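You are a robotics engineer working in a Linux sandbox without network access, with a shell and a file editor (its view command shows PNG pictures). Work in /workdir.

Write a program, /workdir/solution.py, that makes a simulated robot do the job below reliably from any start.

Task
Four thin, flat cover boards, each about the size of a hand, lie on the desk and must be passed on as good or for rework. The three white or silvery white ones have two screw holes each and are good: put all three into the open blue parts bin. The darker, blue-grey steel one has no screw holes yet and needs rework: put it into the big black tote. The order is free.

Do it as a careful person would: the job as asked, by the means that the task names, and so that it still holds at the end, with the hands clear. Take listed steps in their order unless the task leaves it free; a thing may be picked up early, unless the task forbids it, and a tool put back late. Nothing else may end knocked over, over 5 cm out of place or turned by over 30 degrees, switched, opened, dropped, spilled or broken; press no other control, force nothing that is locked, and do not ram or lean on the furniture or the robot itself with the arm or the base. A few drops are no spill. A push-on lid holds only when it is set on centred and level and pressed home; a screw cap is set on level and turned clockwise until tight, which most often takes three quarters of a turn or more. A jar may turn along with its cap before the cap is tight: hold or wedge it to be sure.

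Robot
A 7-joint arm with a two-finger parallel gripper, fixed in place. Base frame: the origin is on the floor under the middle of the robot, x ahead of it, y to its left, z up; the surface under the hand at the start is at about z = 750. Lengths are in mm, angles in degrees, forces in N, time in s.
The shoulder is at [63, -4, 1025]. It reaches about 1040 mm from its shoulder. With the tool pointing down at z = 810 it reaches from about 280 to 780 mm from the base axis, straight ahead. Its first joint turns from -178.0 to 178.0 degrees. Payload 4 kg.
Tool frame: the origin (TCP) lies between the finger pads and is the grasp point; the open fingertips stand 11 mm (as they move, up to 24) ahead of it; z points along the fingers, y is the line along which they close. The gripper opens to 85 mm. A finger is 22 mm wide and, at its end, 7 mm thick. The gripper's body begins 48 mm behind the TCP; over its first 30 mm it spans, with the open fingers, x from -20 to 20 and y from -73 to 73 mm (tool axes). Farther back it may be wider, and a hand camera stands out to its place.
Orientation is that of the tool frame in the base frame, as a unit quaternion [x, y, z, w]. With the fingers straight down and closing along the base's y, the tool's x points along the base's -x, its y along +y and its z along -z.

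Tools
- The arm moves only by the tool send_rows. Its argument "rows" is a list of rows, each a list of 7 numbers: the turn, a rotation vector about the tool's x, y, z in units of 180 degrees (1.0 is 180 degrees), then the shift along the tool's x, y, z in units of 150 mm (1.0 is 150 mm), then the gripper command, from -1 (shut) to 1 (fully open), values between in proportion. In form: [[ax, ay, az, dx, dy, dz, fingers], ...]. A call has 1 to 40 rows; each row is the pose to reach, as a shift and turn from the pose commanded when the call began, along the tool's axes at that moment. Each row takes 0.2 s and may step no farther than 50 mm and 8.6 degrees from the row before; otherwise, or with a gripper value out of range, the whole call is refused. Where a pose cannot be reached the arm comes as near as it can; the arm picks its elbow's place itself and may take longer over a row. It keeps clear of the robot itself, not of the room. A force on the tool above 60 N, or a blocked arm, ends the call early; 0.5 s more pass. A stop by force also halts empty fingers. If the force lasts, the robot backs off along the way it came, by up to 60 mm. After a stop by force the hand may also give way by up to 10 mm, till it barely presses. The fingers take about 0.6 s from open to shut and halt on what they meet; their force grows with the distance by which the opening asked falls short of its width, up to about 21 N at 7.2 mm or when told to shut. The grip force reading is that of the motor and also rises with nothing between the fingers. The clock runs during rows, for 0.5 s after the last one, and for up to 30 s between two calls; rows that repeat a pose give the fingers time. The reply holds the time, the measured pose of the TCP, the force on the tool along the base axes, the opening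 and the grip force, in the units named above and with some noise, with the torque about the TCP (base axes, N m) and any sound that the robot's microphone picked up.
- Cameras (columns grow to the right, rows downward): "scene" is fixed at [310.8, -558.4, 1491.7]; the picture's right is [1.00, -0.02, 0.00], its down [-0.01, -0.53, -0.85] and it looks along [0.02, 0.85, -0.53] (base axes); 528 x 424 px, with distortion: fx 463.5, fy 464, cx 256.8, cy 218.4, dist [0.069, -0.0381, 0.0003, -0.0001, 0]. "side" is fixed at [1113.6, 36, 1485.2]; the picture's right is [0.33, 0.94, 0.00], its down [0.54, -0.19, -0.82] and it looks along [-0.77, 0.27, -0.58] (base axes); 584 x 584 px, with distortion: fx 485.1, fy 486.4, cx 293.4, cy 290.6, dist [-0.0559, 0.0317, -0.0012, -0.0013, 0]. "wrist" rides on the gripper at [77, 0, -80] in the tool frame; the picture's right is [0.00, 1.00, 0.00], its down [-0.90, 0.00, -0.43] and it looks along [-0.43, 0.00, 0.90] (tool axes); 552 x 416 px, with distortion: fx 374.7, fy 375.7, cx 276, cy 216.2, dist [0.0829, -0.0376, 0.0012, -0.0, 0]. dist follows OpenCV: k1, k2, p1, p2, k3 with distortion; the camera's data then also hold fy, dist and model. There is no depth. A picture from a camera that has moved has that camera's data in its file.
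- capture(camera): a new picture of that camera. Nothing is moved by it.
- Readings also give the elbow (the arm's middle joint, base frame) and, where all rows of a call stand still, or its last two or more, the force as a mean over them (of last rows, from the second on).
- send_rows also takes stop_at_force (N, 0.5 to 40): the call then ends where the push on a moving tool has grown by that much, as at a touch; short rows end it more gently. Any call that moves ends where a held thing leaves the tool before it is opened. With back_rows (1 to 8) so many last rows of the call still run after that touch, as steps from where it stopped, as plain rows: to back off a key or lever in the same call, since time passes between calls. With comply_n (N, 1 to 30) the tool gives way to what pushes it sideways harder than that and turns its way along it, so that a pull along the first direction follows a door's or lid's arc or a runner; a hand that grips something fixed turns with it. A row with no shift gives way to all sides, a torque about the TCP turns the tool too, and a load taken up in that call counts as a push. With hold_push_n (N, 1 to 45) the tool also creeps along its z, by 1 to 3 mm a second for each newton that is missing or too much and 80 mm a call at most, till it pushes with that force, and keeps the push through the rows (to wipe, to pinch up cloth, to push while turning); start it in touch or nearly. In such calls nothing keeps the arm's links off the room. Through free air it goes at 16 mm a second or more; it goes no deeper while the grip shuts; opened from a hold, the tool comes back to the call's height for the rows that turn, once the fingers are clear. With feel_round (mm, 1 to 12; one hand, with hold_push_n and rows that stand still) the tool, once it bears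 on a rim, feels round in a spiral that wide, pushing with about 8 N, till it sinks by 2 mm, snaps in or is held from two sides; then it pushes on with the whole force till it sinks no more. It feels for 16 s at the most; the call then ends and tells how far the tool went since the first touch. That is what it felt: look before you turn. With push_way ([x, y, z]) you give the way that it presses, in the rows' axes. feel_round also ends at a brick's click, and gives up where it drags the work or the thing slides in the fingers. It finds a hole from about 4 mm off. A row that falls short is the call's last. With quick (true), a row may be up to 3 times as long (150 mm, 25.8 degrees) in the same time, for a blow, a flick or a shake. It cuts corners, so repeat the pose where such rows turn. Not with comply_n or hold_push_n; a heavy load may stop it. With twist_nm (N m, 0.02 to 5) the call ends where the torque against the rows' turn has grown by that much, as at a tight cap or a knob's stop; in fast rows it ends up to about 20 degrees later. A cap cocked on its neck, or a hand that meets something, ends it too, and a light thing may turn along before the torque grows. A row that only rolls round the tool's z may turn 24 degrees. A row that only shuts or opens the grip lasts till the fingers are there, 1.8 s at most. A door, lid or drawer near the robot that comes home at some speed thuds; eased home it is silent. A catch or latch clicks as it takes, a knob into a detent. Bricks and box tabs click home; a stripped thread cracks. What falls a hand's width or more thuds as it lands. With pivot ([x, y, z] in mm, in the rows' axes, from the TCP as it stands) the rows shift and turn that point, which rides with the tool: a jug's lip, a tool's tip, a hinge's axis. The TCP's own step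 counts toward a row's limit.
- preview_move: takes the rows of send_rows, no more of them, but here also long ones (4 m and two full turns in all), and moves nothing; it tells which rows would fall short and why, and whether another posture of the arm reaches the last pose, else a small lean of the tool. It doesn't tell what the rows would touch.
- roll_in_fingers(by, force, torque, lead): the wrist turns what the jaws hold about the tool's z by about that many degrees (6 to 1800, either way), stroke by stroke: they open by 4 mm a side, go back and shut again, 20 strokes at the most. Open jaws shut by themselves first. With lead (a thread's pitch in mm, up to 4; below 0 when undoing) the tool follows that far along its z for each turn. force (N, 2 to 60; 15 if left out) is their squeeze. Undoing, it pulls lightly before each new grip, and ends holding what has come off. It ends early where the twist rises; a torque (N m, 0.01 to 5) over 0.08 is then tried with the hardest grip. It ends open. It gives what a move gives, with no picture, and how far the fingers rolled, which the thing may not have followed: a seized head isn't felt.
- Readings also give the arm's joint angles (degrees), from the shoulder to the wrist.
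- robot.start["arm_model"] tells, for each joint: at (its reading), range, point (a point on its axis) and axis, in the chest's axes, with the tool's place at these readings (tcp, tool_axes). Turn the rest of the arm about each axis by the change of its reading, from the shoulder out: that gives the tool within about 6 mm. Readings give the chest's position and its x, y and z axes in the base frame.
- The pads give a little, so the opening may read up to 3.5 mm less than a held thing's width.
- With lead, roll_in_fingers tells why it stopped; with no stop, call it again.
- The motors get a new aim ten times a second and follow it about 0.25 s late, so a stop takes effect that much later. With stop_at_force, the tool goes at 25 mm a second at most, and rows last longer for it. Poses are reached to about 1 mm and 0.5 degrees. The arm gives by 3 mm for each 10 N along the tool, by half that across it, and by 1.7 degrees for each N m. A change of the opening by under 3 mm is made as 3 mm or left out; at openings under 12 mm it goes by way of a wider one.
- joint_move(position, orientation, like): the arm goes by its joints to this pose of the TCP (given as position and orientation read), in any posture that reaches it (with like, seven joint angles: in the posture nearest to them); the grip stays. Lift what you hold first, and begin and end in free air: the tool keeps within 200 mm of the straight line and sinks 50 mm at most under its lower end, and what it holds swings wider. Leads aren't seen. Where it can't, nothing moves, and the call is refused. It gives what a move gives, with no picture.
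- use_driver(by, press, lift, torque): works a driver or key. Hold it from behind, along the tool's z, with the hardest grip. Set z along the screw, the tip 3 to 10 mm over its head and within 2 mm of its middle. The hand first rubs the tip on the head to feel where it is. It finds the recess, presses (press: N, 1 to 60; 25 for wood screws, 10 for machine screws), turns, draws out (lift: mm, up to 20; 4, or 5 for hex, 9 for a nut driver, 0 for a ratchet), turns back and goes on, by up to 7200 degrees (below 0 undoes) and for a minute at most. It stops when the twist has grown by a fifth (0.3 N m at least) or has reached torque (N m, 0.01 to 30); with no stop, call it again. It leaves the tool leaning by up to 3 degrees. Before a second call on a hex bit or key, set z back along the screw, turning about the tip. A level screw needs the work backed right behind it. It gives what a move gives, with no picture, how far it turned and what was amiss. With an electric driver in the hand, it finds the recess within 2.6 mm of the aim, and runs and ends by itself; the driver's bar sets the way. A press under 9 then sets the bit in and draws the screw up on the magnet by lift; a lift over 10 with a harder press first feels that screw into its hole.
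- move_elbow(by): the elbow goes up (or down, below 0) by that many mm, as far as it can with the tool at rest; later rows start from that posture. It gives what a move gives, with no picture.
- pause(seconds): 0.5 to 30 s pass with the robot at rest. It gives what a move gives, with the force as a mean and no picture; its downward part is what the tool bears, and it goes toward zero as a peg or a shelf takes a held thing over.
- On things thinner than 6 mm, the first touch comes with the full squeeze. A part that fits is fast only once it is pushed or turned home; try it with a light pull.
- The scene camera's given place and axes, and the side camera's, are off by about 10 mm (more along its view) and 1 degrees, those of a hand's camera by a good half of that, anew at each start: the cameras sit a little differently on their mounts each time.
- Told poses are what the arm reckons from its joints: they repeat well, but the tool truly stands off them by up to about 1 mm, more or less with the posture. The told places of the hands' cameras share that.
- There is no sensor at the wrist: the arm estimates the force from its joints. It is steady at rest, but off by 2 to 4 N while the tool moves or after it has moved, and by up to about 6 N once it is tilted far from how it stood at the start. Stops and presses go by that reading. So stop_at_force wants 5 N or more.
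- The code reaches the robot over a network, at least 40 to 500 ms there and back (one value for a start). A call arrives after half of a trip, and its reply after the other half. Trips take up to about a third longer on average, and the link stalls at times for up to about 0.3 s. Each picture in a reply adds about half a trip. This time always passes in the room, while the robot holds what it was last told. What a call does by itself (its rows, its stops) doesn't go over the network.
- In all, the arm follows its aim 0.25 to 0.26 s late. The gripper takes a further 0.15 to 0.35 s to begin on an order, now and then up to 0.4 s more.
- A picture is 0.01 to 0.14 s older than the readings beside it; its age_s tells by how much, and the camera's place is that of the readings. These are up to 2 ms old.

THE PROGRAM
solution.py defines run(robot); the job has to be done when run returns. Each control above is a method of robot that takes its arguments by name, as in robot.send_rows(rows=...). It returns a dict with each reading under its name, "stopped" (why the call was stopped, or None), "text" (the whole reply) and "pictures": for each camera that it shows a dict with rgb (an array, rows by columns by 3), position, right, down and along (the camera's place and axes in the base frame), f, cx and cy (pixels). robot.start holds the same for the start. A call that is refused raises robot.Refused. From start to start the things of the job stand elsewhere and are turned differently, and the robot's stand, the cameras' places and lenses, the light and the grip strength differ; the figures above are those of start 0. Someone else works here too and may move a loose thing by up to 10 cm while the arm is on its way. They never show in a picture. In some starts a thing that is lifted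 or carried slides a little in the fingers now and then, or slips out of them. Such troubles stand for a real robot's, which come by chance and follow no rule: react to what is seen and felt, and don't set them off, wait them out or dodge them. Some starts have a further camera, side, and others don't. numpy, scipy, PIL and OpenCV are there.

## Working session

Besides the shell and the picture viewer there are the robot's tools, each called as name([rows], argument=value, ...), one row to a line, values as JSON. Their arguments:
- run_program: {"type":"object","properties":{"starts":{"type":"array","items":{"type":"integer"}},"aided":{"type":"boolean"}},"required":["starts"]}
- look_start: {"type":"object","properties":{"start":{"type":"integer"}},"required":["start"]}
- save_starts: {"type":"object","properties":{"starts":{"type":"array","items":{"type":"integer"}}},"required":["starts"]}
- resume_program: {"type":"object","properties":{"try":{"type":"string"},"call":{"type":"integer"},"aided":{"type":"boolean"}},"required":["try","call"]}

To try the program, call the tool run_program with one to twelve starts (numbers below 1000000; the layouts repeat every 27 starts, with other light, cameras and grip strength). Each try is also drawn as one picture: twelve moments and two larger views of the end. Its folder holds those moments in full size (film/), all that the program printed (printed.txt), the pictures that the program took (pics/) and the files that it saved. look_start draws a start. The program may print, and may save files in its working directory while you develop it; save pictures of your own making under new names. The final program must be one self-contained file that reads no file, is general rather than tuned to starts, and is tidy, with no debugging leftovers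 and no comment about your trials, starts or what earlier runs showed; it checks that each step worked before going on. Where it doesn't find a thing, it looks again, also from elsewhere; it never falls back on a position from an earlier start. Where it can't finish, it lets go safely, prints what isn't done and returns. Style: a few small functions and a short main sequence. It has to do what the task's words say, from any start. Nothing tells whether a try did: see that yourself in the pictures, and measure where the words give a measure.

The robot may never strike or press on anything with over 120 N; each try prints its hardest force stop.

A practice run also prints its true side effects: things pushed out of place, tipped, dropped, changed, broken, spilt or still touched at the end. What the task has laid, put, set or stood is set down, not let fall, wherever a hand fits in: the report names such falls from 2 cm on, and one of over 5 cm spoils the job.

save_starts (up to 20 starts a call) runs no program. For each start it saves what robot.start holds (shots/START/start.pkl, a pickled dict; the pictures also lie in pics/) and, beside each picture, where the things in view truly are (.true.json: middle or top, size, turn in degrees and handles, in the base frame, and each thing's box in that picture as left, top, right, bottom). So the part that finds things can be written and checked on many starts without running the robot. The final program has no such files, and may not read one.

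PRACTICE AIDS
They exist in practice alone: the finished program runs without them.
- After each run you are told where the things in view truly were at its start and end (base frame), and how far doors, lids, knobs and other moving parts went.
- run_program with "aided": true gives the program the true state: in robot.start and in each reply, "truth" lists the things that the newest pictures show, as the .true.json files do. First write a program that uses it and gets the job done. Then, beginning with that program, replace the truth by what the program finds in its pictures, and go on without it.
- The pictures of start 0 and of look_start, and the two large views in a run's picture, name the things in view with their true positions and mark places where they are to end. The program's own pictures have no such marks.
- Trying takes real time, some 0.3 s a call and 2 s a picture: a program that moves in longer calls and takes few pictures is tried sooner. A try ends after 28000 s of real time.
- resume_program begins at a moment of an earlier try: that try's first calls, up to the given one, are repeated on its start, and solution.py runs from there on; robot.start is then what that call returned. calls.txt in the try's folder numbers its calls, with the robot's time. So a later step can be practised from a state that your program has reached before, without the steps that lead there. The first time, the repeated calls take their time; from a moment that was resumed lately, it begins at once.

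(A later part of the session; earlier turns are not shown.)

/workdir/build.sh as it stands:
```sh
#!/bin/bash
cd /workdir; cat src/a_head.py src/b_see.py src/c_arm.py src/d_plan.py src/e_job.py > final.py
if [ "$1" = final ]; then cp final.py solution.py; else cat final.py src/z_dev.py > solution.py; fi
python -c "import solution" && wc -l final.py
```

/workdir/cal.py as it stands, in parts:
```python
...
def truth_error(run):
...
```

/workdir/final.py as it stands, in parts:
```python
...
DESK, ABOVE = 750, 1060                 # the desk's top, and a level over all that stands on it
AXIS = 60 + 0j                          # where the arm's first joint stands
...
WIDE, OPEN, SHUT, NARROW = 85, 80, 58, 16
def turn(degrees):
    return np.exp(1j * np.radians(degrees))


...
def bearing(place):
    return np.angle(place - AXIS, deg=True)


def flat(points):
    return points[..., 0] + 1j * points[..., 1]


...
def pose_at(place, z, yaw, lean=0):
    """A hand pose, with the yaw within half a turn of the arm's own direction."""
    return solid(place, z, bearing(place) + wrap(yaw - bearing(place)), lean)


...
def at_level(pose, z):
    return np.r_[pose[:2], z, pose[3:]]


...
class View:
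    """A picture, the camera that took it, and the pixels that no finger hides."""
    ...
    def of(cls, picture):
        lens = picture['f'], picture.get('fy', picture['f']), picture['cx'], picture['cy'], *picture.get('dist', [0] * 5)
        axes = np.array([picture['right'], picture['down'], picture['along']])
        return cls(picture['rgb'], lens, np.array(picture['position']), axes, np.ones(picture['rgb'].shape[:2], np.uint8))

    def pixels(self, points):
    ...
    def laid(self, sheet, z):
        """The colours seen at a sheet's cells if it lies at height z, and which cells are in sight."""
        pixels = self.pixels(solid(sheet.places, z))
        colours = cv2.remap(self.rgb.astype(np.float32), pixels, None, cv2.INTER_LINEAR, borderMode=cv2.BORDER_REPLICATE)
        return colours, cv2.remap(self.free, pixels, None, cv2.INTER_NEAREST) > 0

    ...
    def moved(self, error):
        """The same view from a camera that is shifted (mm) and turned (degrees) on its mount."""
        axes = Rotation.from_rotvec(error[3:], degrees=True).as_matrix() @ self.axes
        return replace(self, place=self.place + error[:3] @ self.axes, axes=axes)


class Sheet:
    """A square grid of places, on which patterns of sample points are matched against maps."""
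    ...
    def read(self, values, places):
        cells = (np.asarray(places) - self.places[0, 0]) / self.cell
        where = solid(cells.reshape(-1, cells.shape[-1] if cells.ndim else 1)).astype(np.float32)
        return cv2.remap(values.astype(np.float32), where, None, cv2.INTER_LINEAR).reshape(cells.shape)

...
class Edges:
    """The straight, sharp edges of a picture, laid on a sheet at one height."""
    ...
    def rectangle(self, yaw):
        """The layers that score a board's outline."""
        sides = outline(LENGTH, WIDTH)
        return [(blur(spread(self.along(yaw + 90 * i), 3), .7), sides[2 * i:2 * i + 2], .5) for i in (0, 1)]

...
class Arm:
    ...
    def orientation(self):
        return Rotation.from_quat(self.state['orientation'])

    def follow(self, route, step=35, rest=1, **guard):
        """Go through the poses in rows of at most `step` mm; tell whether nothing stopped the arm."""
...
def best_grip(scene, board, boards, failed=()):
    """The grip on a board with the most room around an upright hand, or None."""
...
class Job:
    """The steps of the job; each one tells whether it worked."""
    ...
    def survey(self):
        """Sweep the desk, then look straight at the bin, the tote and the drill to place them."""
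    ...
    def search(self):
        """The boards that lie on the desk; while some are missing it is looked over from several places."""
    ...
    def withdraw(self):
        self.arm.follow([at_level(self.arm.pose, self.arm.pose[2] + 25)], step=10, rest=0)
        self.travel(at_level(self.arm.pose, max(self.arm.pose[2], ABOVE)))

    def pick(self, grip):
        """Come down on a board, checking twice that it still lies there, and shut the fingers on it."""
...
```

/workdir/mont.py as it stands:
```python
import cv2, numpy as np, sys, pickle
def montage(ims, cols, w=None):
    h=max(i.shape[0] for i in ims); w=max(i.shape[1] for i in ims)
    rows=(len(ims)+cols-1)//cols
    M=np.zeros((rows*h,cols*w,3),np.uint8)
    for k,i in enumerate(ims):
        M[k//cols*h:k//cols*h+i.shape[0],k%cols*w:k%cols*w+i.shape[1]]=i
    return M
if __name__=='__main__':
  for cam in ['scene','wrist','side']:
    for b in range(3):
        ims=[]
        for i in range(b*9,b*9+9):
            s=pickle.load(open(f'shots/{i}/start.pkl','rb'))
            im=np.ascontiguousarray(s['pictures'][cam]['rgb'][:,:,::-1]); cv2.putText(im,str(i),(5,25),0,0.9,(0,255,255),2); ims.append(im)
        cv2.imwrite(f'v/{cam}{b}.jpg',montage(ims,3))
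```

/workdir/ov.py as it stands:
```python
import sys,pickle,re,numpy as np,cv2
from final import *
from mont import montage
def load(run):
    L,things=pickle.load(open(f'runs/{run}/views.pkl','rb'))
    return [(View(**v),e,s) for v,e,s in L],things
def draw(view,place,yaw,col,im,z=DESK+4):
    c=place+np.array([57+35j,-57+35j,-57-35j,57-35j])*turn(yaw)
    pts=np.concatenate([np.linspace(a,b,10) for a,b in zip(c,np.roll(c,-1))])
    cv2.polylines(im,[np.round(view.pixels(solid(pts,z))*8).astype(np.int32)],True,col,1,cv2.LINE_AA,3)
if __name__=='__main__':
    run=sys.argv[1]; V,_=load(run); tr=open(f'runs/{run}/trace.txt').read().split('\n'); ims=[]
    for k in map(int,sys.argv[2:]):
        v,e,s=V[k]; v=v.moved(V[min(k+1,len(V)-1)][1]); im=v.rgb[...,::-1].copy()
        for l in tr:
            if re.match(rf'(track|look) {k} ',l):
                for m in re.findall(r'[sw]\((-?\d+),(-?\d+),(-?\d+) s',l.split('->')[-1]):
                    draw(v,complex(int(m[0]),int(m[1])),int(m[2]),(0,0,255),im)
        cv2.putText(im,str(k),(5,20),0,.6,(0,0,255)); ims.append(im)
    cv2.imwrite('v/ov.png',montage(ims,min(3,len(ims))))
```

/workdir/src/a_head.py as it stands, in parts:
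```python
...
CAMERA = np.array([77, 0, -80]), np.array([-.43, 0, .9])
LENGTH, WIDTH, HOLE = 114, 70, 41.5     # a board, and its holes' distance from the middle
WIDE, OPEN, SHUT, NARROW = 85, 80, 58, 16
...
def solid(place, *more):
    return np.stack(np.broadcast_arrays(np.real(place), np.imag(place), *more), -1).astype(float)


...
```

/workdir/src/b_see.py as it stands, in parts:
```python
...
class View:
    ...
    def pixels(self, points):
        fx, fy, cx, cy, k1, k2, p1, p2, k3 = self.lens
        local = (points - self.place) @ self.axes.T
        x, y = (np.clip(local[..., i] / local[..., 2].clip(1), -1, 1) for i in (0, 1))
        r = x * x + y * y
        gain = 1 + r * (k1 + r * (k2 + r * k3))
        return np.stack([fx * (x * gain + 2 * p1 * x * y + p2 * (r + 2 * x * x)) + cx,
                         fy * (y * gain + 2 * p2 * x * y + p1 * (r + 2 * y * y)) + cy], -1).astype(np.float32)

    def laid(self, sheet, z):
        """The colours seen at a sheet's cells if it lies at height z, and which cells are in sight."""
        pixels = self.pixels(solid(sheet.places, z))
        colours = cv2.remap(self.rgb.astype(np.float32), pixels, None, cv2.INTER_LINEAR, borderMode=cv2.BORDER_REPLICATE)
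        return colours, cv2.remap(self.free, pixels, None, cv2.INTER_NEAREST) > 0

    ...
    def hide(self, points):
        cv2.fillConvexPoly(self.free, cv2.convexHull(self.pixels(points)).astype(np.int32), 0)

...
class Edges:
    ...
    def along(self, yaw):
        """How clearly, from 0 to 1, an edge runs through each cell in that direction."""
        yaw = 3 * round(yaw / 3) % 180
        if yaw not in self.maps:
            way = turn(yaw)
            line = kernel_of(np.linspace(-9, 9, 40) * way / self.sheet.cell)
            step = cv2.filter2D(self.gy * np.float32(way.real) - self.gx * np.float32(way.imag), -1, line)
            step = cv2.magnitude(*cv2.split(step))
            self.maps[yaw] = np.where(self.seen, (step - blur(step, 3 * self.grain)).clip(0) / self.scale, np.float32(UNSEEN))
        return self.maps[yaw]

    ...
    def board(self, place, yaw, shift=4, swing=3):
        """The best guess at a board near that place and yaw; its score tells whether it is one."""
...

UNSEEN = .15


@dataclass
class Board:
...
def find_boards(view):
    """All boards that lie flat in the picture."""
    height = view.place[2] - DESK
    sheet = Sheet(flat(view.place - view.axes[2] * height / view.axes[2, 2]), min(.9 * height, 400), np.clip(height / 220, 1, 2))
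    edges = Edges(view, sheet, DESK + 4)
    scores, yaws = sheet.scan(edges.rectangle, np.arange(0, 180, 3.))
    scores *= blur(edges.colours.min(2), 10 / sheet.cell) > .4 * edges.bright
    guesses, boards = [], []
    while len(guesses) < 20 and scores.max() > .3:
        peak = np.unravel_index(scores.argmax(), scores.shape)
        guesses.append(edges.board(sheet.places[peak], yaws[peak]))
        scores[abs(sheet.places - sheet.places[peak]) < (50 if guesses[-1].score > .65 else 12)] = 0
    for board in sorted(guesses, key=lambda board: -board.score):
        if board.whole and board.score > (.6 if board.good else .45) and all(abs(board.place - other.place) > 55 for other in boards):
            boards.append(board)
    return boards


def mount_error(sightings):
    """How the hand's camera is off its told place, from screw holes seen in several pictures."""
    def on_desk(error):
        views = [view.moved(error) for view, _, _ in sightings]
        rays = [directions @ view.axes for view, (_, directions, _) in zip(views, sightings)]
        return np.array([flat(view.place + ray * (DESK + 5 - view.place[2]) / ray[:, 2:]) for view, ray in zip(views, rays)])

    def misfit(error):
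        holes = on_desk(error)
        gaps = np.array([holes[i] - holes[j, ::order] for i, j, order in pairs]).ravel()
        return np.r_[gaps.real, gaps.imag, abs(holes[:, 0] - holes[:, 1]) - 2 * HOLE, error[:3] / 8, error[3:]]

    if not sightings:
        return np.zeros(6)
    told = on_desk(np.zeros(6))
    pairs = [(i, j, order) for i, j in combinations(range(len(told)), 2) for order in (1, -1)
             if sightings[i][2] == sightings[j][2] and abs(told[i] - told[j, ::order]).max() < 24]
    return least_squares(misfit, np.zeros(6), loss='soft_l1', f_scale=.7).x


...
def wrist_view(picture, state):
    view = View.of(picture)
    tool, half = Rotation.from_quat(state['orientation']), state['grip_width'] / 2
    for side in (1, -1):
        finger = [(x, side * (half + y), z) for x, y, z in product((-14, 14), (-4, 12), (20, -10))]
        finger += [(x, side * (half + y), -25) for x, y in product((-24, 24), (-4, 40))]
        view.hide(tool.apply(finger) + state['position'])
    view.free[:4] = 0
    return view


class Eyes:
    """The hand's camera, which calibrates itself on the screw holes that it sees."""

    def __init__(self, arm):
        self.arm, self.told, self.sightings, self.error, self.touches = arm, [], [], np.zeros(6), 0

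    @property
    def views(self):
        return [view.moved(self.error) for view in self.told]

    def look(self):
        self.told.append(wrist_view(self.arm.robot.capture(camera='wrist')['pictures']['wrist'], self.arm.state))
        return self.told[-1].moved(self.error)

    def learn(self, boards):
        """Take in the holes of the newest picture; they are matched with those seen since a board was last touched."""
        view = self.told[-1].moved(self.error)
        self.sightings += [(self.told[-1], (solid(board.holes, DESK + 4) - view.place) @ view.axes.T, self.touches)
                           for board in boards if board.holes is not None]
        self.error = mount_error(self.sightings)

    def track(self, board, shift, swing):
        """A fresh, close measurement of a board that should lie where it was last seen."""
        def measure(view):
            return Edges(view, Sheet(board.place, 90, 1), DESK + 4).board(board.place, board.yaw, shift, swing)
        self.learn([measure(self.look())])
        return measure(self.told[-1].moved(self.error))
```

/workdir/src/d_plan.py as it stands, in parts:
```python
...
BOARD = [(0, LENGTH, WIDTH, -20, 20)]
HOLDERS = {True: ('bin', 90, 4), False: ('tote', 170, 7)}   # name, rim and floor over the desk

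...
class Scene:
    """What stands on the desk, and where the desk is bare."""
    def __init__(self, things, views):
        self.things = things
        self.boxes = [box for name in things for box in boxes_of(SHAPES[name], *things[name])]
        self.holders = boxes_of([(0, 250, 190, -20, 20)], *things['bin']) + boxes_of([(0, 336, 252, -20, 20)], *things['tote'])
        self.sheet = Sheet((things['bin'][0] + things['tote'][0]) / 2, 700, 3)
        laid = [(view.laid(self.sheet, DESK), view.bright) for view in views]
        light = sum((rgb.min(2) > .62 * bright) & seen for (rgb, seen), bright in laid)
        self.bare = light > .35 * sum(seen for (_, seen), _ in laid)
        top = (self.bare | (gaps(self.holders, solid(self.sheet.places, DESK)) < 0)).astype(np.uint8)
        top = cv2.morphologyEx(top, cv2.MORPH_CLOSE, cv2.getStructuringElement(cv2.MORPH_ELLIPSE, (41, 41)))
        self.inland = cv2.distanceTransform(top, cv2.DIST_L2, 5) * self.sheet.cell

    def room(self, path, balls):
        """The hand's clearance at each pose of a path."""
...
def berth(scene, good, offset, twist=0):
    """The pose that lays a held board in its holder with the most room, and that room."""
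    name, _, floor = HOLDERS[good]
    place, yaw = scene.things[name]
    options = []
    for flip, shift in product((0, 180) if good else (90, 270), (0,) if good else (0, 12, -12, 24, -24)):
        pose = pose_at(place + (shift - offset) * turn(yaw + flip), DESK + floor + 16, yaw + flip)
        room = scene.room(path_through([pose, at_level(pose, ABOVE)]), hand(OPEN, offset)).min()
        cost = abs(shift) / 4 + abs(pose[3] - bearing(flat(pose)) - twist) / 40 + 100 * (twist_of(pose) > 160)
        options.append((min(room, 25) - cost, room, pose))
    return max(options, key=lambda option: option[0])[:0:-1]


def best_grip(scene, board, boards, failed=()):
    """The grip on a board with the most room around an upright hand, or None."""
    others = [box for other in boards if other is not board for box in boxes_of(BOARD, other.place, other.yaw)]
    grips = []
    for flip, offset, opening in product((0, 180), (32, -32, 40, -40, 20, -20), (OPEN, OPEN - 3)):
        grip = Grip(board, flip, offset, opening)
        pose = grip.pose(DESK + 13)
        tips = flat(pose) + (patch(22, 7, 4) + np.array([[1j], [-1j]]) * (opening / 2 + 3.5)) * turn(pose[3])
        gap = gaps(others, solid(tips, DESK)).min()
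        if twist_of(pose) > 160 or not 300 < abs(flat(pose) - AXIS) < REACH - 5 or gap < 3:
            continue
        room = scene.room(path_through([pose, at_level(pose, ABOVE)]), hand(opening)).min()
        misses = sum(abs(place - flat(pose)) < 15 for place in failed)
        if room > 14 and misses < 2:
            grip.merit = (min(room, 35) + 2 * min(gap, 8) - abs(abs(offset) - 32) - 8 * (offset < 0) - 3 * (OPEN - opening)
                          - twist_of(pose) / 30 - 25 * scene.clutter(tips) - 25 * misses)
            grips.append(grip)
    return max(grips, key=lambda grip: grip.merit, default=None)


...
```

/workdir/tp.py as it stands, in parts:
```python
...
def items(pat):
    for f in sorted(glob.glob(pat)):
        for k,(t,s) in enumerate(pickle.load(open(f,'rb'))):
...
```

View /workdir/v/t.png

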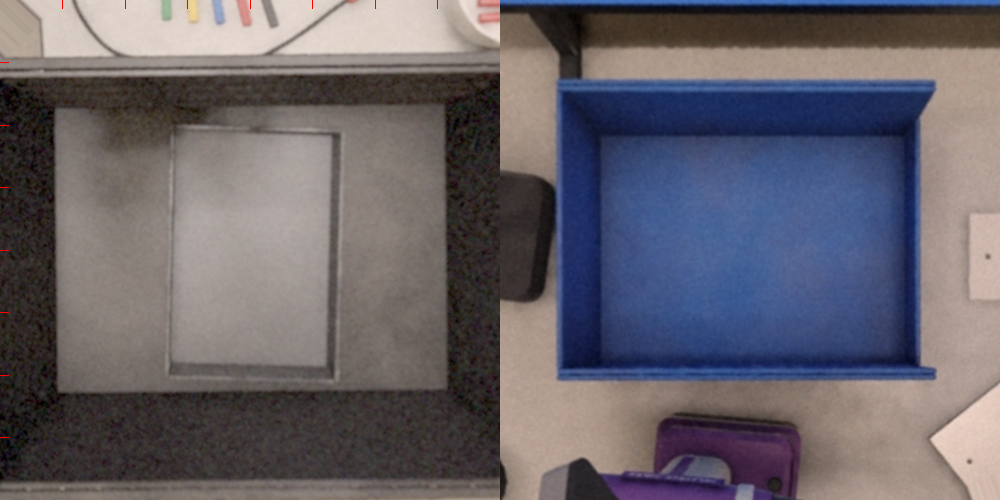

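```bash
cd /workdir && cp solution.py keep_dev1.py && cat final.py > solution.py && cat >> solution.py <<'E'


def run(robot):
    job = Job(robot); job.survey()
    boards = job.search()
    grip = max([g for b in boards if b.good and (g := best_grip(job.scene, b, boards))], key=lambda g: g.merit)
    print(job.pick(grip))
    arm = job.arm
    arm.follow([at_level(arm.pose, DESK + 250)], step=15)
    cam = View.of(robot.start['pictures']['scene'])
    yaw = np.angle(flat(cam.place) - flat(arm.pose), deg=True)
    p = pose_at(AXIS + 560 * turn(bearing(flat(cam.place)) + 50), 1250, 0, 0); p[3] = bearing(flat(p))
    arm.follow([at_level(arm.pose, 1150), p], step=25)
    want = cam.place - arm.position; want /= norm(want)
    for _ in range(3):
        z = arm.orientation.apply([0, 0, 1]); axis = np.cross(z, want); ang = min(np.arccos(z @ want), .7)
        rv = arm.orientation.inv().apply(axis / norm(axis)) * ang / np.pi
        arm.state = robot.send_rows(rows=[[*(rv * k / 10), 0, 0, 0, SHUT / 42.5 - 1] for k in range(1, 11)])
        r = robot.capture(camera='scene')
        px = cam.pixels(arm.position).astype(int); print(px, arm.state['grip_width'], norm(cam.place - arm.position))
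        im = r['pictures']['scene']['rgb']
        cv2.imwrite(f'u{_}.png', im[..., ::-1])
E
```

```text
(no output)
```

run_program(starts=[125])

```text
start 125: the program ran to its end; ended at 86 s after 33 calls; force stops 0; side effects: none; picture: runs/017_start125/film.png
truly, at the start (base frame, mm): blank cover plate middle [304.0, 406.0, 752.0], turned -134.0 degrees; cover plates bin middle [725.0, 301.0, 795.0], turned -135.0 degrees; steel blank plate middle [422.0, 525.0, 751.0], turned -172.0 degrees; black storage tote middle [74.0, 774.0, 835.0], turned -132.0 degrees; blank cover plate middle [494.0, 432.0, 752.0], turned -46.0 degrees; blank cover plate middle [510.0, 257.0, 752.0], turned 177.0 degrees; heat shrink sleeve middle [240.0, 542.0, 752.0], turned -69.0 degrees; heat shrink sleeve middle [252.0, 558.0, 752.0], turned -73.0 degrees; heat shrink sleeve middle [185.0, 585.0, 752.0], turned -43.0 degrees; heat shrink sleeve middle [264.0, 574.0, 752.0], turned -77.0 degrees; heat shrink sleeve middle [197.0, 602.0, 752.0], turned -47.0 degrees
truly, at the end (base frame, mm): blank cover plate middle [304.0, 406.0, 752.0], turned -134.0 degrees; cover plates bin middle [725.0, 301.0, 795.0], turned -135.0 degrees; steel blank plate middle [422.0, 525.0, 751.0], turned -172.0 degrees; black storage tote middle [74.0, 774.0, 835.0], turned -132.0 degrees; blank cover plate middle [546.0, 450.0, 752.0], turned -46.0 degrees; blank cover plate middle [510.0, 257.0, 752.0], turned 177.0 degrees
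truly, parts that move: telephone one key slides from 0 (shut) to 3 (open) mm: -0 at the start, -0 to -0 on the way, -0 at the end; telephone two key slides from 0 (shut) to 3 (open) mm: -0 at the start, -0 to -0 on the way, -0 at the end; purple cordless drill chuck turns from 0 (shut) to 360 (open) degrees: -0 at the start, -0 to -0 on the way, -0 at the end; purple cordless drill direction switch turns from -20 (shut) to 20 (open) degrees: 20 at the start, 20 to 20 on the way, 20 at the end; purple cordless drill trigger slides from 0 (shut) to 8 (open) mm: -0 at the start, -0 to -0 on the way, -0 at the end; stubby impact driver chuck turns from 0 (shut) to 360 (open) degrees: -0 at the start, -0 to -0 on the way, -0 at the end; monitor power key slides from 0 (shut) to 3 (open) mm: -0 at the start, -0 to -0 on the way, -0 at the end; telephone three key slides from 0 (shut) to 3 (open) mm: -0 at the start, -0 to -0 on the way, -0 at the end
False
[527 121] 58.0 981.6715998744182
[526 121] 58.0 981.497193067815
[527 121] 58.0 981.382983345442
```

```bash
cd /workdir && cat final.py > solution.py && cat >> solution.py <<'E'


def run(robot):
    job = Job(robot); job.survey()
    for _ in range(4):
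        boards = job.search()
        grip = max([g for b in boards if b.good and (g := best_grip(job.scene, b, boards))], key=lambda g: g.merit)
        if job.pick(grip): break
        job.withdraw()
    arm = job.arm
    arm.follow([at_level(arm.pose, DESK + 450)], step=15)
    cam = View.of(robot.start['pictures']['scene'])
    print(cam.place, cam.axes)
    for d in (300, 400, 200, 500):
      for roll in (0, 180, 90, 270):
        p = cam.place + d * cam.axes[2]
        z = -cam.axes[2] + [0, 0, -.6]; z /= norm(z); x = np.cross(z, np.cross([0, 0, 1], z)); x /= norm(x)
        R = Rotation.from_matrix(np.c_[x, np.cross(z, x), z]) * Rotation.from_euler('z', roll, degrees=True)
        try:
            s = robot.joint_move(position=p.tolist(), orientation=R.as_quat().tolist())
        except robot.Refused as e:
            print(str(e)[:80]); continue
        print(s['grip_width'], s['position'])
        cv2.imwrite('u.png', robot.capture(camera='scene')['pictures']['scene']['rgb'][..., ::-1])
        return
E
```

```text
(no output)
```

run_program(starts=[0], aided=true)

```text
start 0: the program ran to its end; ended at 93 s after 32 calls; force stops 0; side effects: cover is still touched; picture: runs/018_start0/film.png
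truly, at the start (base frame, mm): blank cover plate middle [281.0, 260.0, 752.0], turned 72.0 degrees; cover plates bin middle [689.0, 194.0, 795.0], turned -135.0 degrees; steel blank plate middle [381.0, 467.0, 751.0], turned -134.0 degrees; black storage tote middle [39.0, 668.0, 835.0], turned -132.0 degrees; blank cover plate middle [506.0, 375.0, 752.0], turned 166.0 degrees; blank cover plate middle [408.0, 175.0, 752.0], turned -112.0 degrees; purple cordless drill chuck middle [519.0, 114.0, 943.0], turned to -0.0 degrees (shut 0.0, open 360.0); purple cordless drill direction switch middle [602.0, 45.0, 975.0], turned to 20.0 degrees (shut -20.0, open 20.0); purple cordless drill trigger middle [571.0, 71.0, 901.0], slid to -0.0 (shut 0.0, open 8.0); camera monitor middle [698.0, 422.0, 1000.0], turned -45.0 degrees; purple cordless drill middle [585.0, 60.0, 883.0], turned -130.0 degrees
truly, at the end (base frame, mm): blank cover plate middle [281.0, 260.0, 752.0], turned 72.0 degrees; cover plates bin middle [689.0, 194.0, 795.0], turned -135.0 degrees; steel blank plate middle [381.0, 467.0, 751.0], turned -134.0 degrees; black storage tote middle [39.0, 668.0, 835.0], turned -132.0 degrees; blank cover plate middle [316.0, -321.0, 1362.0], turned -1.0 degrees; blank cover plate middle [408.0, 175.0, 752.0], turned -112.0 degrees
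truly, parts that move: purple cordless drill chuck turns from 0 (shut) to 360 (open) degrees: -0 at the start, -0 to -0 on the way, -0 at the end; purple cordless drill direction switch turns from -20 (shut) to 20 (open) degrees: 20 at the start, 20 to 20 on the way, 20 at the end; purple cordless drill trigger slides from 0 (shut) to 8 (open) mm: -0 at the start, -0 to -0 on the way, -0 at the end; telephone one key slides from 0 (shut) to 3 (open) mm: -0 at the start, -0 to -0 on the way, -0 at the end; telephone four key slides from 0 (shut) to 3 (open) mm: -0 at the start, -0 to -0 on the way, -0 at the end; telephone two key slides from 0 (shut) to 3 (open) mm: -0 at the start, -0 to -0 on the way, -0 at the end; telephone five key slides from 0 (shut) to 3 (open) mm: -0 at the start, -0 to -0 on the way, -0 at the end; telephone seven key slides from 0 (shut) to 3 (open) mm: -0 at the start, -0 to -0 on the way, -0 at the end
[ 310.8 -558.4 1491.7] [[ 0.9998 -0.0178  0.    ]
 [-0.0094 -0.5305 -0.8476]
 [ 0.0151  0.8475 -0.5306]]
70.5 [315.3, -304.0, 1332.1]
```

View /workdir/runs/018_start0/u.png

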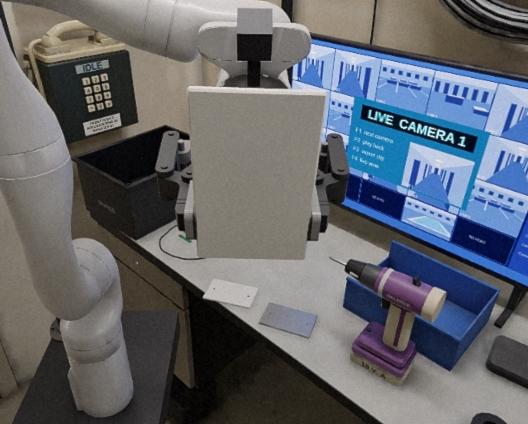

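```bash
cd /workdir && cat > tint.py <<'E'
import sys,re,numpy as np
from final import *
from ov import load
rows=[]
for run in sys.argv[1:]:
    run=run.split('/')[-1]; V,_=load(run); out={}
    for l in open(f'runs/{run}/trace.txt'):
        m=re.match(r'(track|look) (\d+) ',l)
        if not m: continue
        k=int(m[2]); v=V[k][0].moved(V[min(k+1,len(V)-1)][1]); z=V[k][2]['position'][2]
        kind='hover' if z<800 else 'near' if z<950 else 'far'
        for c,x,y,a,s in re.findall(r'([sw])\((-?\d+),(-?\d+),(-?\d+) s([\d.]+)',l.split('->')[-1]):
            if float(s)<.4: continue
            p=complex(int(x),int(y)); sh=Sheet(p,130,2); rgb,seen=v.laid(sh,754)
            loc=(sh.places-p)*turn(-int(a)); ins=(abs(loc.real)<47)&(abs(loc.imag)<25)&seen
            px=v.rgb[v.free>0].astype(float); g=px.mean(1); desk=np.median(px[(g>.75*v.bright)&(g<v.bright)],0)
            col=np.median(rgb[ins],0)/desk
            out.setdefault((kind,c),[]).append((np.log(col[2]/col[0]),np.log(col[0])))
    print(run,' | '.join(f"{k[0]} {k[1]} t{min(t for t,_ in v)*100:.0f}..{max(t for t,_ in v)*100:.0f} r{min(r for _,r in v)*100:.0f}..{max(r for _,r in v)*100:.0f}" for k,v in sorted(out.items()) if k[0]!='hover'))
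E
python tint.py runs/015* runs/016*
```

```text
015_start21 far s t4..8 r-9..7 | far w t-1..2 r13..30 | near s t2..2 r-1..-1 | near w t0..4 r8..27
015_start7 far s t-1..15 r-15..2 | far w t-1..2 r8..32 | near s t4..4 r7..7 | near w t0..1 r8..11
015_start8 far s t2..12 r-14..5 | far w t0..2 r12..27 | near s t3..3 r4..4 | near w t-1..3 r11..16
016_start110 far s t3..14 r-22..3 | far w t-2..3 r10..33 | near s t4..4 r2..2 | near w t-0..1 r10..13
016_start111 far s t2..9 r-15..30 | far w t-0..3 r9..31 | near s t3..4 r-5..-3 | near w t1..2 r11..31
016_start121 far s t3..10 r-6..4 | far w t-1..3 r4..31 | near s t3..3 r-12..-12 | near w t-1..4 r8..12
016_start123 far s t2..6 r-0..8 | far w t-0..3 r9..32 | near s t2..3 r-2..0 | near w t-1..1 r4..17
016_start125 far s t4..7 r-11..4 | far w t-0..3 r9..27 | near s t2..2 r-5..-5 | near w t-0..1 r1..16
016_start134 far s t3..12 r-11..2 | far w t-1..3 r11..29 | near s t5..5 r0..0 | near w t-0..2 r5..21
```

```bash
cd /workdir && python ov.py 015_start7 18; grep -h -E "^look" runs/015*/trace.txt runs/016*/trace.txt | grep -o -E "s\([^)]*\)" | sed -E 's/.* s([0-9.]+)\)/\1/' | sort -n | tr '\n' ' '
```

```text
0.45 0.48 0.59 0.61 0.61 0.61 0.61 0.62 0.62 0.62 0.63 0.63 0.64 0.65 0.65 0.65 0.65 0.65 0.66 0.66 0.66 0.67 0.67 0.67 0.67 0.67 0.67 0.67 0.68 0.68 0.68 0.69 0.69 0.69 0.69 0.70 0.70 0.71 0.72 0.72 0.73 0.73 0.73 0.73 0.74 0.75 0.75 0.75 0.76 0.76 0.77 0.77 0.80 0.80 0.80 0.83 0.83 0.84 0.84 
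```

View /workdir/v/ov.png

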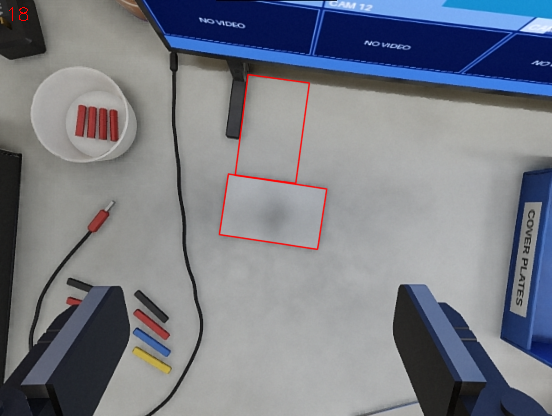

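```bash
cd /workdir && grep -n -E "^look.* s0.48" runs/015*/trace.txt runs/016*/trace.txt | cut -c1-200; cat tp.py | head -40; grep -h -E "^track.*-> s" runs/015*/trace.txt runs/016*/trace.txt | sed -E 's/.*-> s\([^ ]* s([0-9.]+).*/\1/' | tr '\n' ' '; echo; grep -h -E "^track.*-> w" runs/015*/trace.txt runs/016*/trace.txt | sed -E 's/.*-> w\([^ ]* s([0-9.]+).*/\1/' | sort -n| tr '\n' ' '; grep -B6 -A1 "pick False" runs/016*/trace.txt | grep -E "track|pick F" | cut -c6-130
```

```text
runs/015_start7/trace.txt:34:look 8 [w(467,415,134 s1.31) w(595,425,135 s1.28) s(509,575,134 s0.70) s(496,486,135 s0.48)] [5.3 2.2 -4.3 0.11 -0.16 -0.13]
import sys, glob, pickle, time, numpy as np, cv2
exec(open('src/a_head.py').read()+open('src/b_see.py').read())
def items(pat):
    for f in sorted(glob.glob(pat)):
        for k,(t,s) in enumerate(pickle.load(open(f,'rb'))):
            if 'wrist' in (s.get('pictures') or {}) and 'position' in s and 'truth' in s: yield f.split('/')[1],k,t,s
def plates(s):
    return [(flat(np.array(t['centre'])), t['yaw']+(0 if 'steel' in t['name'] else 90), 'steel' not in t['name']) for t in s['truth'] if t['name'].endswith('plate') and t['centre'][2]<756 and not t.get('tilt')]
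if __name__=='__main__':
    n=miss=fp=0; SC=[]; t0=time.time(); N=0
    for run,k,tag,s in items(sys.argv[1]):
        if tag=='hover' or s['grip_width']<75: continue
        v=wrist_view(s['pictures']['wrist'],s); DBG.clear(); B=find_boards(v); N+=1
        P=plates(s); used=set()
        for p,y,g in P:
            px=v.pixels(solid(p+outline(114,70)*turn(y),754)).reshape(-1,2).round().astype(int)
            ok=(px>=0).all(1)&(px<[552,416]).all(1); vis=v.free[px[ok,1],px[ok,0]].sum()/len(px)
            m=[b for b in B if abs(b.place-p)<20 and abs(wrap(b.yaw-y,180))<4 and b.good in (g,None)]
            used|={id(b) for b in m}
            if vis>.85:
                n+=1
                if m: SC.append((g,m[0].score))
                if not m:
                    miss+=1; print('MISS',run,k,tag,g,round(vis,2),[ f'{abs(d[0]-p):.0f} {d[2]:.2f} {d[3]} {d[5]} {d[6]} {d[7].round()}' for d in DBG if abs(d[0]-p)<20][:1])
        for b in B:
            if id(b) not in used:
                fp+=1; d=min(DBG,key=lambda d:abs(d[0]-b.place)); print('FP',run,k,tag,b.good,np.round(b.place),round(b.score,2),d[3],round(d[4],2),d[5:7],d[7].round(),round(min([abs(b.place-p[0]) for p in P],default=999)))
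    print(n,miss,fp,(time.time()-t0)/N)
    for g in (0,1): print(g,np.percentile([x for k,x in SC if k==g],[0,5,25,50,100]).round(2))
0.78 0.36 0.83 0.55 0.72 0.58 0.70 0.66 0.62 0.56 0.60 0.57 0.53 0.62 0.19 0.48 0.61 0.21 0.20 0.66 0.36 0.58 0.43 0.71 0.63 
0.08 0.23 0.53 0.60 0.60 0.61 0.71 0.74 0.75 0.75 0.80 0.81 0.81 0.81 0.82 0.83 0.83 0.83 0.83 0.84 0.84 0.85 0.86 0.87 0.88 0.90 0.94 1.00 1.05 1.09 1.12 1.12 1.12 1.12 1.13 1.13 1.13 1.14 1.14 1.15 1.15 1.16 1.17 1.17 1.17 1.17 1.17 1.18 1.18 1.18 1.19 1.19 1.19 1.19 1.20 1.22 1.22 1.24 1.24 1.24 1.25 1.26 1.26 1.27 1.28 1.28 1.31 016_start121/trace.txt-track 12 w(669,-20,90 s1.28) -> w(669,-20,90 s1.22) [2.4 0.76 5.5 0.38 -0.08 -0.19]
016_start121/trace.txt-track 13 w(669,-20,90 s1.22) -> s(669,-20,90 s0.19) [2.4 0.76 5.5 0.38 -0.08 -0.19]
016_start121/trace.txt:pick False grip(w(669,-20,90 s1.22) f180 o32 w80 m43)
016_start123/trace.txt-track 12 s(381,475,140 s0.74) -> s(378,475,141 s0.61) [1.14 2.7 10.6 0.08 0.06 -0.31]
016_start123/trace.txt-track 13 s(378,475,141 s0.61) -> s(381,477,138 s0.21) [1.14 2.7 10.6 0.08 0.06 -0.31]
016_start123/trace.txt:pick False grip(s(378,475,141 s0.61) f0 o32 w80 m48)
016_start123/trace.txt-track 15 w(483,439,47 s1.20) -> s(472,430,47 s0.20) [1.11 2.5 10.8 0.11 0.06 -0.30]
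016_start123/trace.txt:pick False grip(w(483,439,47 s1.20) f0 o32 w80 m51)
```

```bash
cd /workdir && python ov.py 016_start121 13 && cp v/ov.png v/a.png && python ov.py 016_start123 13 15 && python -c "
import cv2,numpy as np
cv2.imwrite('v/ov.png',np.hstack([cv2.imread('v/a.png'),cv2.imread('v/ov.png')]))"
```

```text
(no output)
```

View /workdir/v/ov.png

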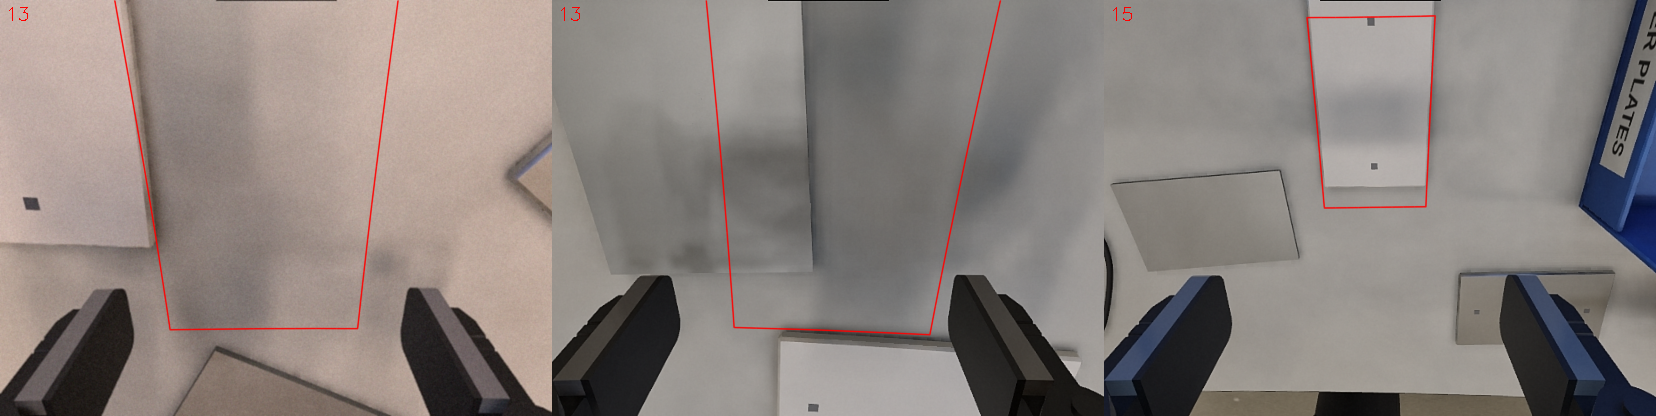

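```bash
cd /workdir && grep -E "^(look|track) 1[45] " runs/016_start123/trace.txt | cut -c1-150; python - <<'E'
from final import *
from ov import load
V,_=load('016_start123'); v=V[15][0].moved(V[15][1])
p,y=483+439j,47
E=Edges(v,Sheet(p,90,1),754); L=E.rectangle(y)
for d in range(-14,15,2):
    q=p+d*turn(y)
    print(d,[E.sheet.read(val,q+pts*turn(y)).mean(1).round(2).tolist() for val,pts,w in L])
cv2.imwrite('v/t.png',cv2.resize(np.hstack([E.colours.astype(np.uint8)]+[cv2.cvtColor((l[0]*200).clip(0,255).astype(np.uint8),cv2.COLOR_GRAY2BGR) for l in L]),None,fx=2,fy=2))
E
```

```text
look 14 [w(483,439,47 s1.20) s(340,458,141 s0.80)] [1.11 2.5 10.8 0.11 0.06 -0.30]
track 15 w(483,439,47 s1.20) -> s(472,430,47 s0.20) [1.11 2.5 10.8 0.11 0.06 -0.30]
-14 [[0.8500000238418579, 0.28999999165534973], [0.9300000071525574, 0.07000000029802322]]
-12 [[0.8299999833106995, 0.28999999165534973], [0.5299999713897705, 0.029999999329447746]]
-10 [[0.8600000143051147, 0.28999999165534973], [0.17000000178813934, 0.009999999776482582]]
-8 [[0.8799999952316284, 0.28999999165534973], [0.15000000596046448, 0.009999999776482582]]
-6 [[0.8600000143051147, 0.2800000011920929], [0.15000000596046448, 0.019999999552965164]]
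-4 [[0.8299999833106995, 0.2800000011920929], [0.15000000596046448, 0.03999999910593033]]
-2 [[0.8299999833106995, 0.2800000011920929], [0.15000000596046448, 0.14000000059604645]]
0 [[0.8299999833106995, 0.27000001072883606], [0.15000000596046448, 0.7699999809265137]]
2 [[0.8100000023841858, 0.27000001072883606], [0.15000000596046448, 0.8600000143051147]]
4 [[0.8100000023841858, 0.27000001072883606], [0.15000000596046448, 0.3199999928474426]]
6 [[0.800000011920929, 0.27000001072883606], [0.15000000596046448, 0.0]]
8 [[0.7900000214576721, 0.27000001072883606], [0.15000000596046448, 0.0]]
10 [[0.7699999809265137, 0.25999999046325684], [0.15000000596046448, 0.14000000059604645]]
12 [[0.7599999904632568, 0.25999999046325684], [0.15000000596046448, 0.800000011920929]]
14 [[0.75, 0.25999999046325684], [0.15000000596046448, 0.800000011920929]]
```

```bash
cd /workdir && python - <<'E'
import re
def sub(path, a, b, n=1):
    s=open(path).read(); assert s.count(a)>=1, (path,a); open(path,'w').write(s.replace(a,b) if n==0 else s.replace(a,b,n))
H,B,C,D,J='src/a_head.py','src/b_see.py','src/c_arm.py','src/d_plan.py','src/e_job.py'
sub(H,"LENGTH, WIDTH, HOLE","PADS = np.array([[-9, -42.5, 10], [-9, 42.5, 10]])   # the open pads' innermost points in the hand's picture\nLENGTH, WIDTH, HOLE")
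sub(B,"+ cy], -1).astype(np.float32)","+ cy], -1)")
sub(B,"pixels = self.pixels(solid(sheet.places, z))","pixels = self.pixels(solid(sheet.places, z)).astype(np.float32)")
sub(B,"cv2.convexHull(self.pixels(points)).astype(np.int32)","cv2.convexHull(self.pixels(points).astype(np.int32))")
sub(B,"np.float32(UNSEEN)","np.float32(.15)")
sub(B,"UNSEEN = .15\n\n\n","")
sub(B,"view.free[:4] = 0","view.free[:9] = 0")
sub(B,"(.6 if board.good else .45)","(.6 if board.good else .53)")
sub(B,'''def mount_error(sightings):
    """How the hand's camera is off its told place, from screw holes seen in several pictures."""''','''def pad_misfit(shots):
    """How far the pads stand in the picture from where a given mount error would put them.

    The shots are views with the hand open, each with the pads' places; the pads alone are dark in all of them.
    """
    view, pads = shots[0]
    dark = np.max([view.rgb.mean(2) / view.bright for view, _ in shots], 0) < .35
    told, edges = view.pixels(pads).astype(int), []
    for (column, row), inward in zip(told, (1, -1)):
        found = np.flatnonzero(dark[row - 50:row + 50].sum(0) > 6)
        edges.append(inward * (inward * found[abs(found - column) < 40] + .5).max(initial=-1e4))
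    clear = (abs(edges - told[:, 0]) < 37) & (len(shots) > 2)
    return lambda error: (view.moved(error).pixels(pads)[:, 0] - edges)[clear]


def mount_error(sightings, pads):
    """How the hand's camera is off its told place, from the finger pads and from screw holes seen in several pictures."""''')
sub(B,"- 2 * HOLE, error[:3] / 8","- 2 * HOLE, pads(error), error[:3] / 8")
sub(B,'''which calibrates itself on the screw holes that it sees."""''','''which calibrates itself on the fingers and the screw holes that it sees."""''')
sub(B,"        self.arm, self.told, self.sightings, self.error, self.touches = arm, [], [], np.zeros(6), 0",
"        self.arm, self.error, self.touches = arm, np.zeros(6), 0\n        self.told, self.shots, self.sightings = [], [], []")
sub(B,'''self.arm.state))
        return self.told[-1]''','''self.arm.state))
        if not self.shots or self.arm.state['grip_width'] > WIDE - 1 and len(self.shots) < 10:
            self.shots.append((self.told[-1], self.arm.position + self.arm.orientation.apply(PADS)))
        return self.told[-1]''')
sub(B,"mount_error(self.sightings)","mount_error(self.sightings, pad_misfit(self.shots))")
E
./build.sh; cat > cal2.py <<'E'
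import sys,re,numpy as np
from final import *
from ov import load
from cal import truth_error, slip
np.set_printoptions(precision=2,suppress=True)
class A: pass
for run in sys.argv[1:]:
    run=run.split('/')[-1]; V,first,e,n,rms=truth_error(run)
    arm=A(); eyes=Eyes(arm)
    for v,_,s in V[:first]:
        eyes.told.append(v); eyes.shots.append((v,np.array(s['position'])+Rotation.from_quat(s['orientation']).apply(PADS)))
        eyes.learn(find_boards(v.moved(eyes.error)))
    pm=pad_misfit(eyes.shots)
    print(run,'true',e,'new',eyes.error,'pads old',pm(V[first][1]),'new',pm(eyes.error))
E
python cal2.py runs/015* runs/016*
```

```text
858 final.py
015_start21 true [-5.83 -1.72  7.29  0.14 -0.35  0.6 ] new [-5.45 -0.76  6.89  0.09 -0.4   0.59] pads old [-5.09 -4.23] new [-0.13 -0.01]
015_start7 true [ 6.96  0.31 -4.02  0.43  0.03 -0.21] new [ 3.19  2.99 -4.29  0.01 -0.39 -0.15] pads old [-5.23 -5.41] new [-0.22 -0.37]
015_start8 true [-5.26  1.62 -0.25 -0.05 -0.17  0.97] new [-7.43  2.86 -0.27 -0.23 -0.61  0.79] pads old [-4.59 -5.34] new [-0.01 -0.28]
016_start110 true [-3.51 -6.65 -3.28 -0.12 -0.57 -0.54] new [-0.43 -4.4  -3.27 -0.3  -0.12 -0.48] pads old [6.29 3.95] new [ 1.41 -0.18]
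016_start111 true [ 3.85  7.07 12.86  0.2  -0.71 -0.1 ] new [ 2.43  6.5  11.76  0.13 -0.86 -0.1 ] pads old [-4.84 -7.22] new [-0.07 -2.68]
016_start121 true [ 2.08 -0.68  5.74  0.45 -0.15 -0.16] new [ 3.55  0.78  6.2   0.39  0.06 -0.19] pads old [7.69 4.35] new [ 0.86 -0.21]
016_start123 true [ 4.2   4.61  7.12 -0.12  0.43 -0.19] new [ 6.91  4.75  7.47 -0.13  0.82 -0.14] pads old [10.56 19.08] new [-0.04  0.26]
016_start125 true [ 2.71  2.96 -3.53 -0.21  0.44  0.53] new [ 2.57  5.13 -3.62 -0.41  0.17  0.64] pads old [-13.7  -12.02] new [ 0.14 -0.56]
016_start134 true [-6.19 -4.27  0.74  0.   -0.41 -0.38] new [-3.03 -2.47  2.23 -0.03 -0.02 -0.37] pads old [ 0.75 -0.3 ] new [ 0.26 -0.36]
```

```bash
cd /workdir && cat > sub.py <<'E'
def sub(path, a, b, n=1):
    s=open(path).read(); assert s.count(a)>=1, (path,a); open(path,'w').write(s.replace(a,b) if n==0 else s.replace(a,b,n))
H,B,C,D,J,Z='src/a_head.py','src/b_see.py','src/c_arm.py','src/d_plan.py','src/e_job.py','src/z_dev.py'
E
python - <<'E'
from sub import *
sub(D,"(0,) if good else (0, 12, -12, 24, -24))","(0, 12, -12, 24, -24, 30, -30))")
sub(D,"""        self.inland = cv2.distanceTransform(top, cv2.DIST_L2, 5) * self.sheet.cell
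""","""        self.inland = cv2.distanceTransform(top, cv2.DIST_L2, 5) * self.sheet.cell
        self.offsets = {good: [offset for offset in OFFSETS if berth(self, good, offset)[1] > 5] or OFFSETS[:1] for good in HOLDERS}
""")
sub(D,"product((0, 180), (32, -32, 40, -40, 20, -20), (OPEN, OPEN - 3))","product((0, 180), scene.offsets[board.good], (OPEN, OPEN - 3))")
sub(D,"HOLDERS = {True","OFFSETS = 32, -32, 40, -40, 20, -20     # where along a board it may be gripped\nHOLDERS = {True")
E
./build.sh; python - <<'E'
from final import *
from ov import load
import time
for run in ('016_start134','016_start110','016_start121','015_start7'):
    V,things=load(run); t=time.time()
    sc=Scene(things,[v.moved(V[8][1]) for v,_,_ in V[:8]]); print(round(time.time()-t,2),sc.offsets)
    for good in (True,False):
        print([(o,round(((flat(p)+o*turn(p[3])-things[HOLDERS[good][0]][0])*turn(-p[3])).real),round(r)) for o in OFFSETS for p,r in [berth(sc,good,o)]])
E
```

```text
860 final.py
0.43 {True: [32, -32, 40, -40, 20, -20], False: [32, 40, 20, -20]}
[(32, 0, 16), (-32, -30, 13), (40, 0, 16), (-40, -30, 6), (20, 0, 16), (-20, -24, 16)]
[(32, 12, 24), (-32, -30, 2), (40, 12, 20), (-40, -30, -6), (20, 0, 24), (-20, -30, 14)]
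0.46 {True: [32, -32, 40, -40, 20, -20], False: [32, 40, 20, -20]}
[(32, 0, 14), (-32, -24, 12), (40, 0, 15), (-40, -30, 11), (20, 0, 13), (-20, -12, 12)]
[(32, 12, 24), (-32, -30, 5), (40, 12, 25), (-40, -30, -2), (20, 0, 24), (-20, -30, 15)]
0.42 {True: [32, -32, 40, -40, 20, -20], False: [32, 40, 20, -20]}
[(32, 0, 16), (-32, -30, 13), (40, 0, 16), (-40, -30, 6), (20, 0, 16), (-20, -24, 16)]
[(32, 12, 24), (-32, -30, 4), (40, 12, 25), (-40, -30, -3), (20, 0, 24), (-20, -30, 14)]
0.44 {True: [32, -32, 40, -40, 20, -20], False: [32, -32, 40, 20, -20]}
[(32, 0, 14), (-32, -24, 12), (40, 0, 15), (-40, -30, 10), (20, 0, 13), (-20, -12, 12)]
[(32, 12, 24), (-32, -30, 5), (40, 12, 25), (-40, -30, -2), (20, 0, 24), (-20, -30, 16)]
```

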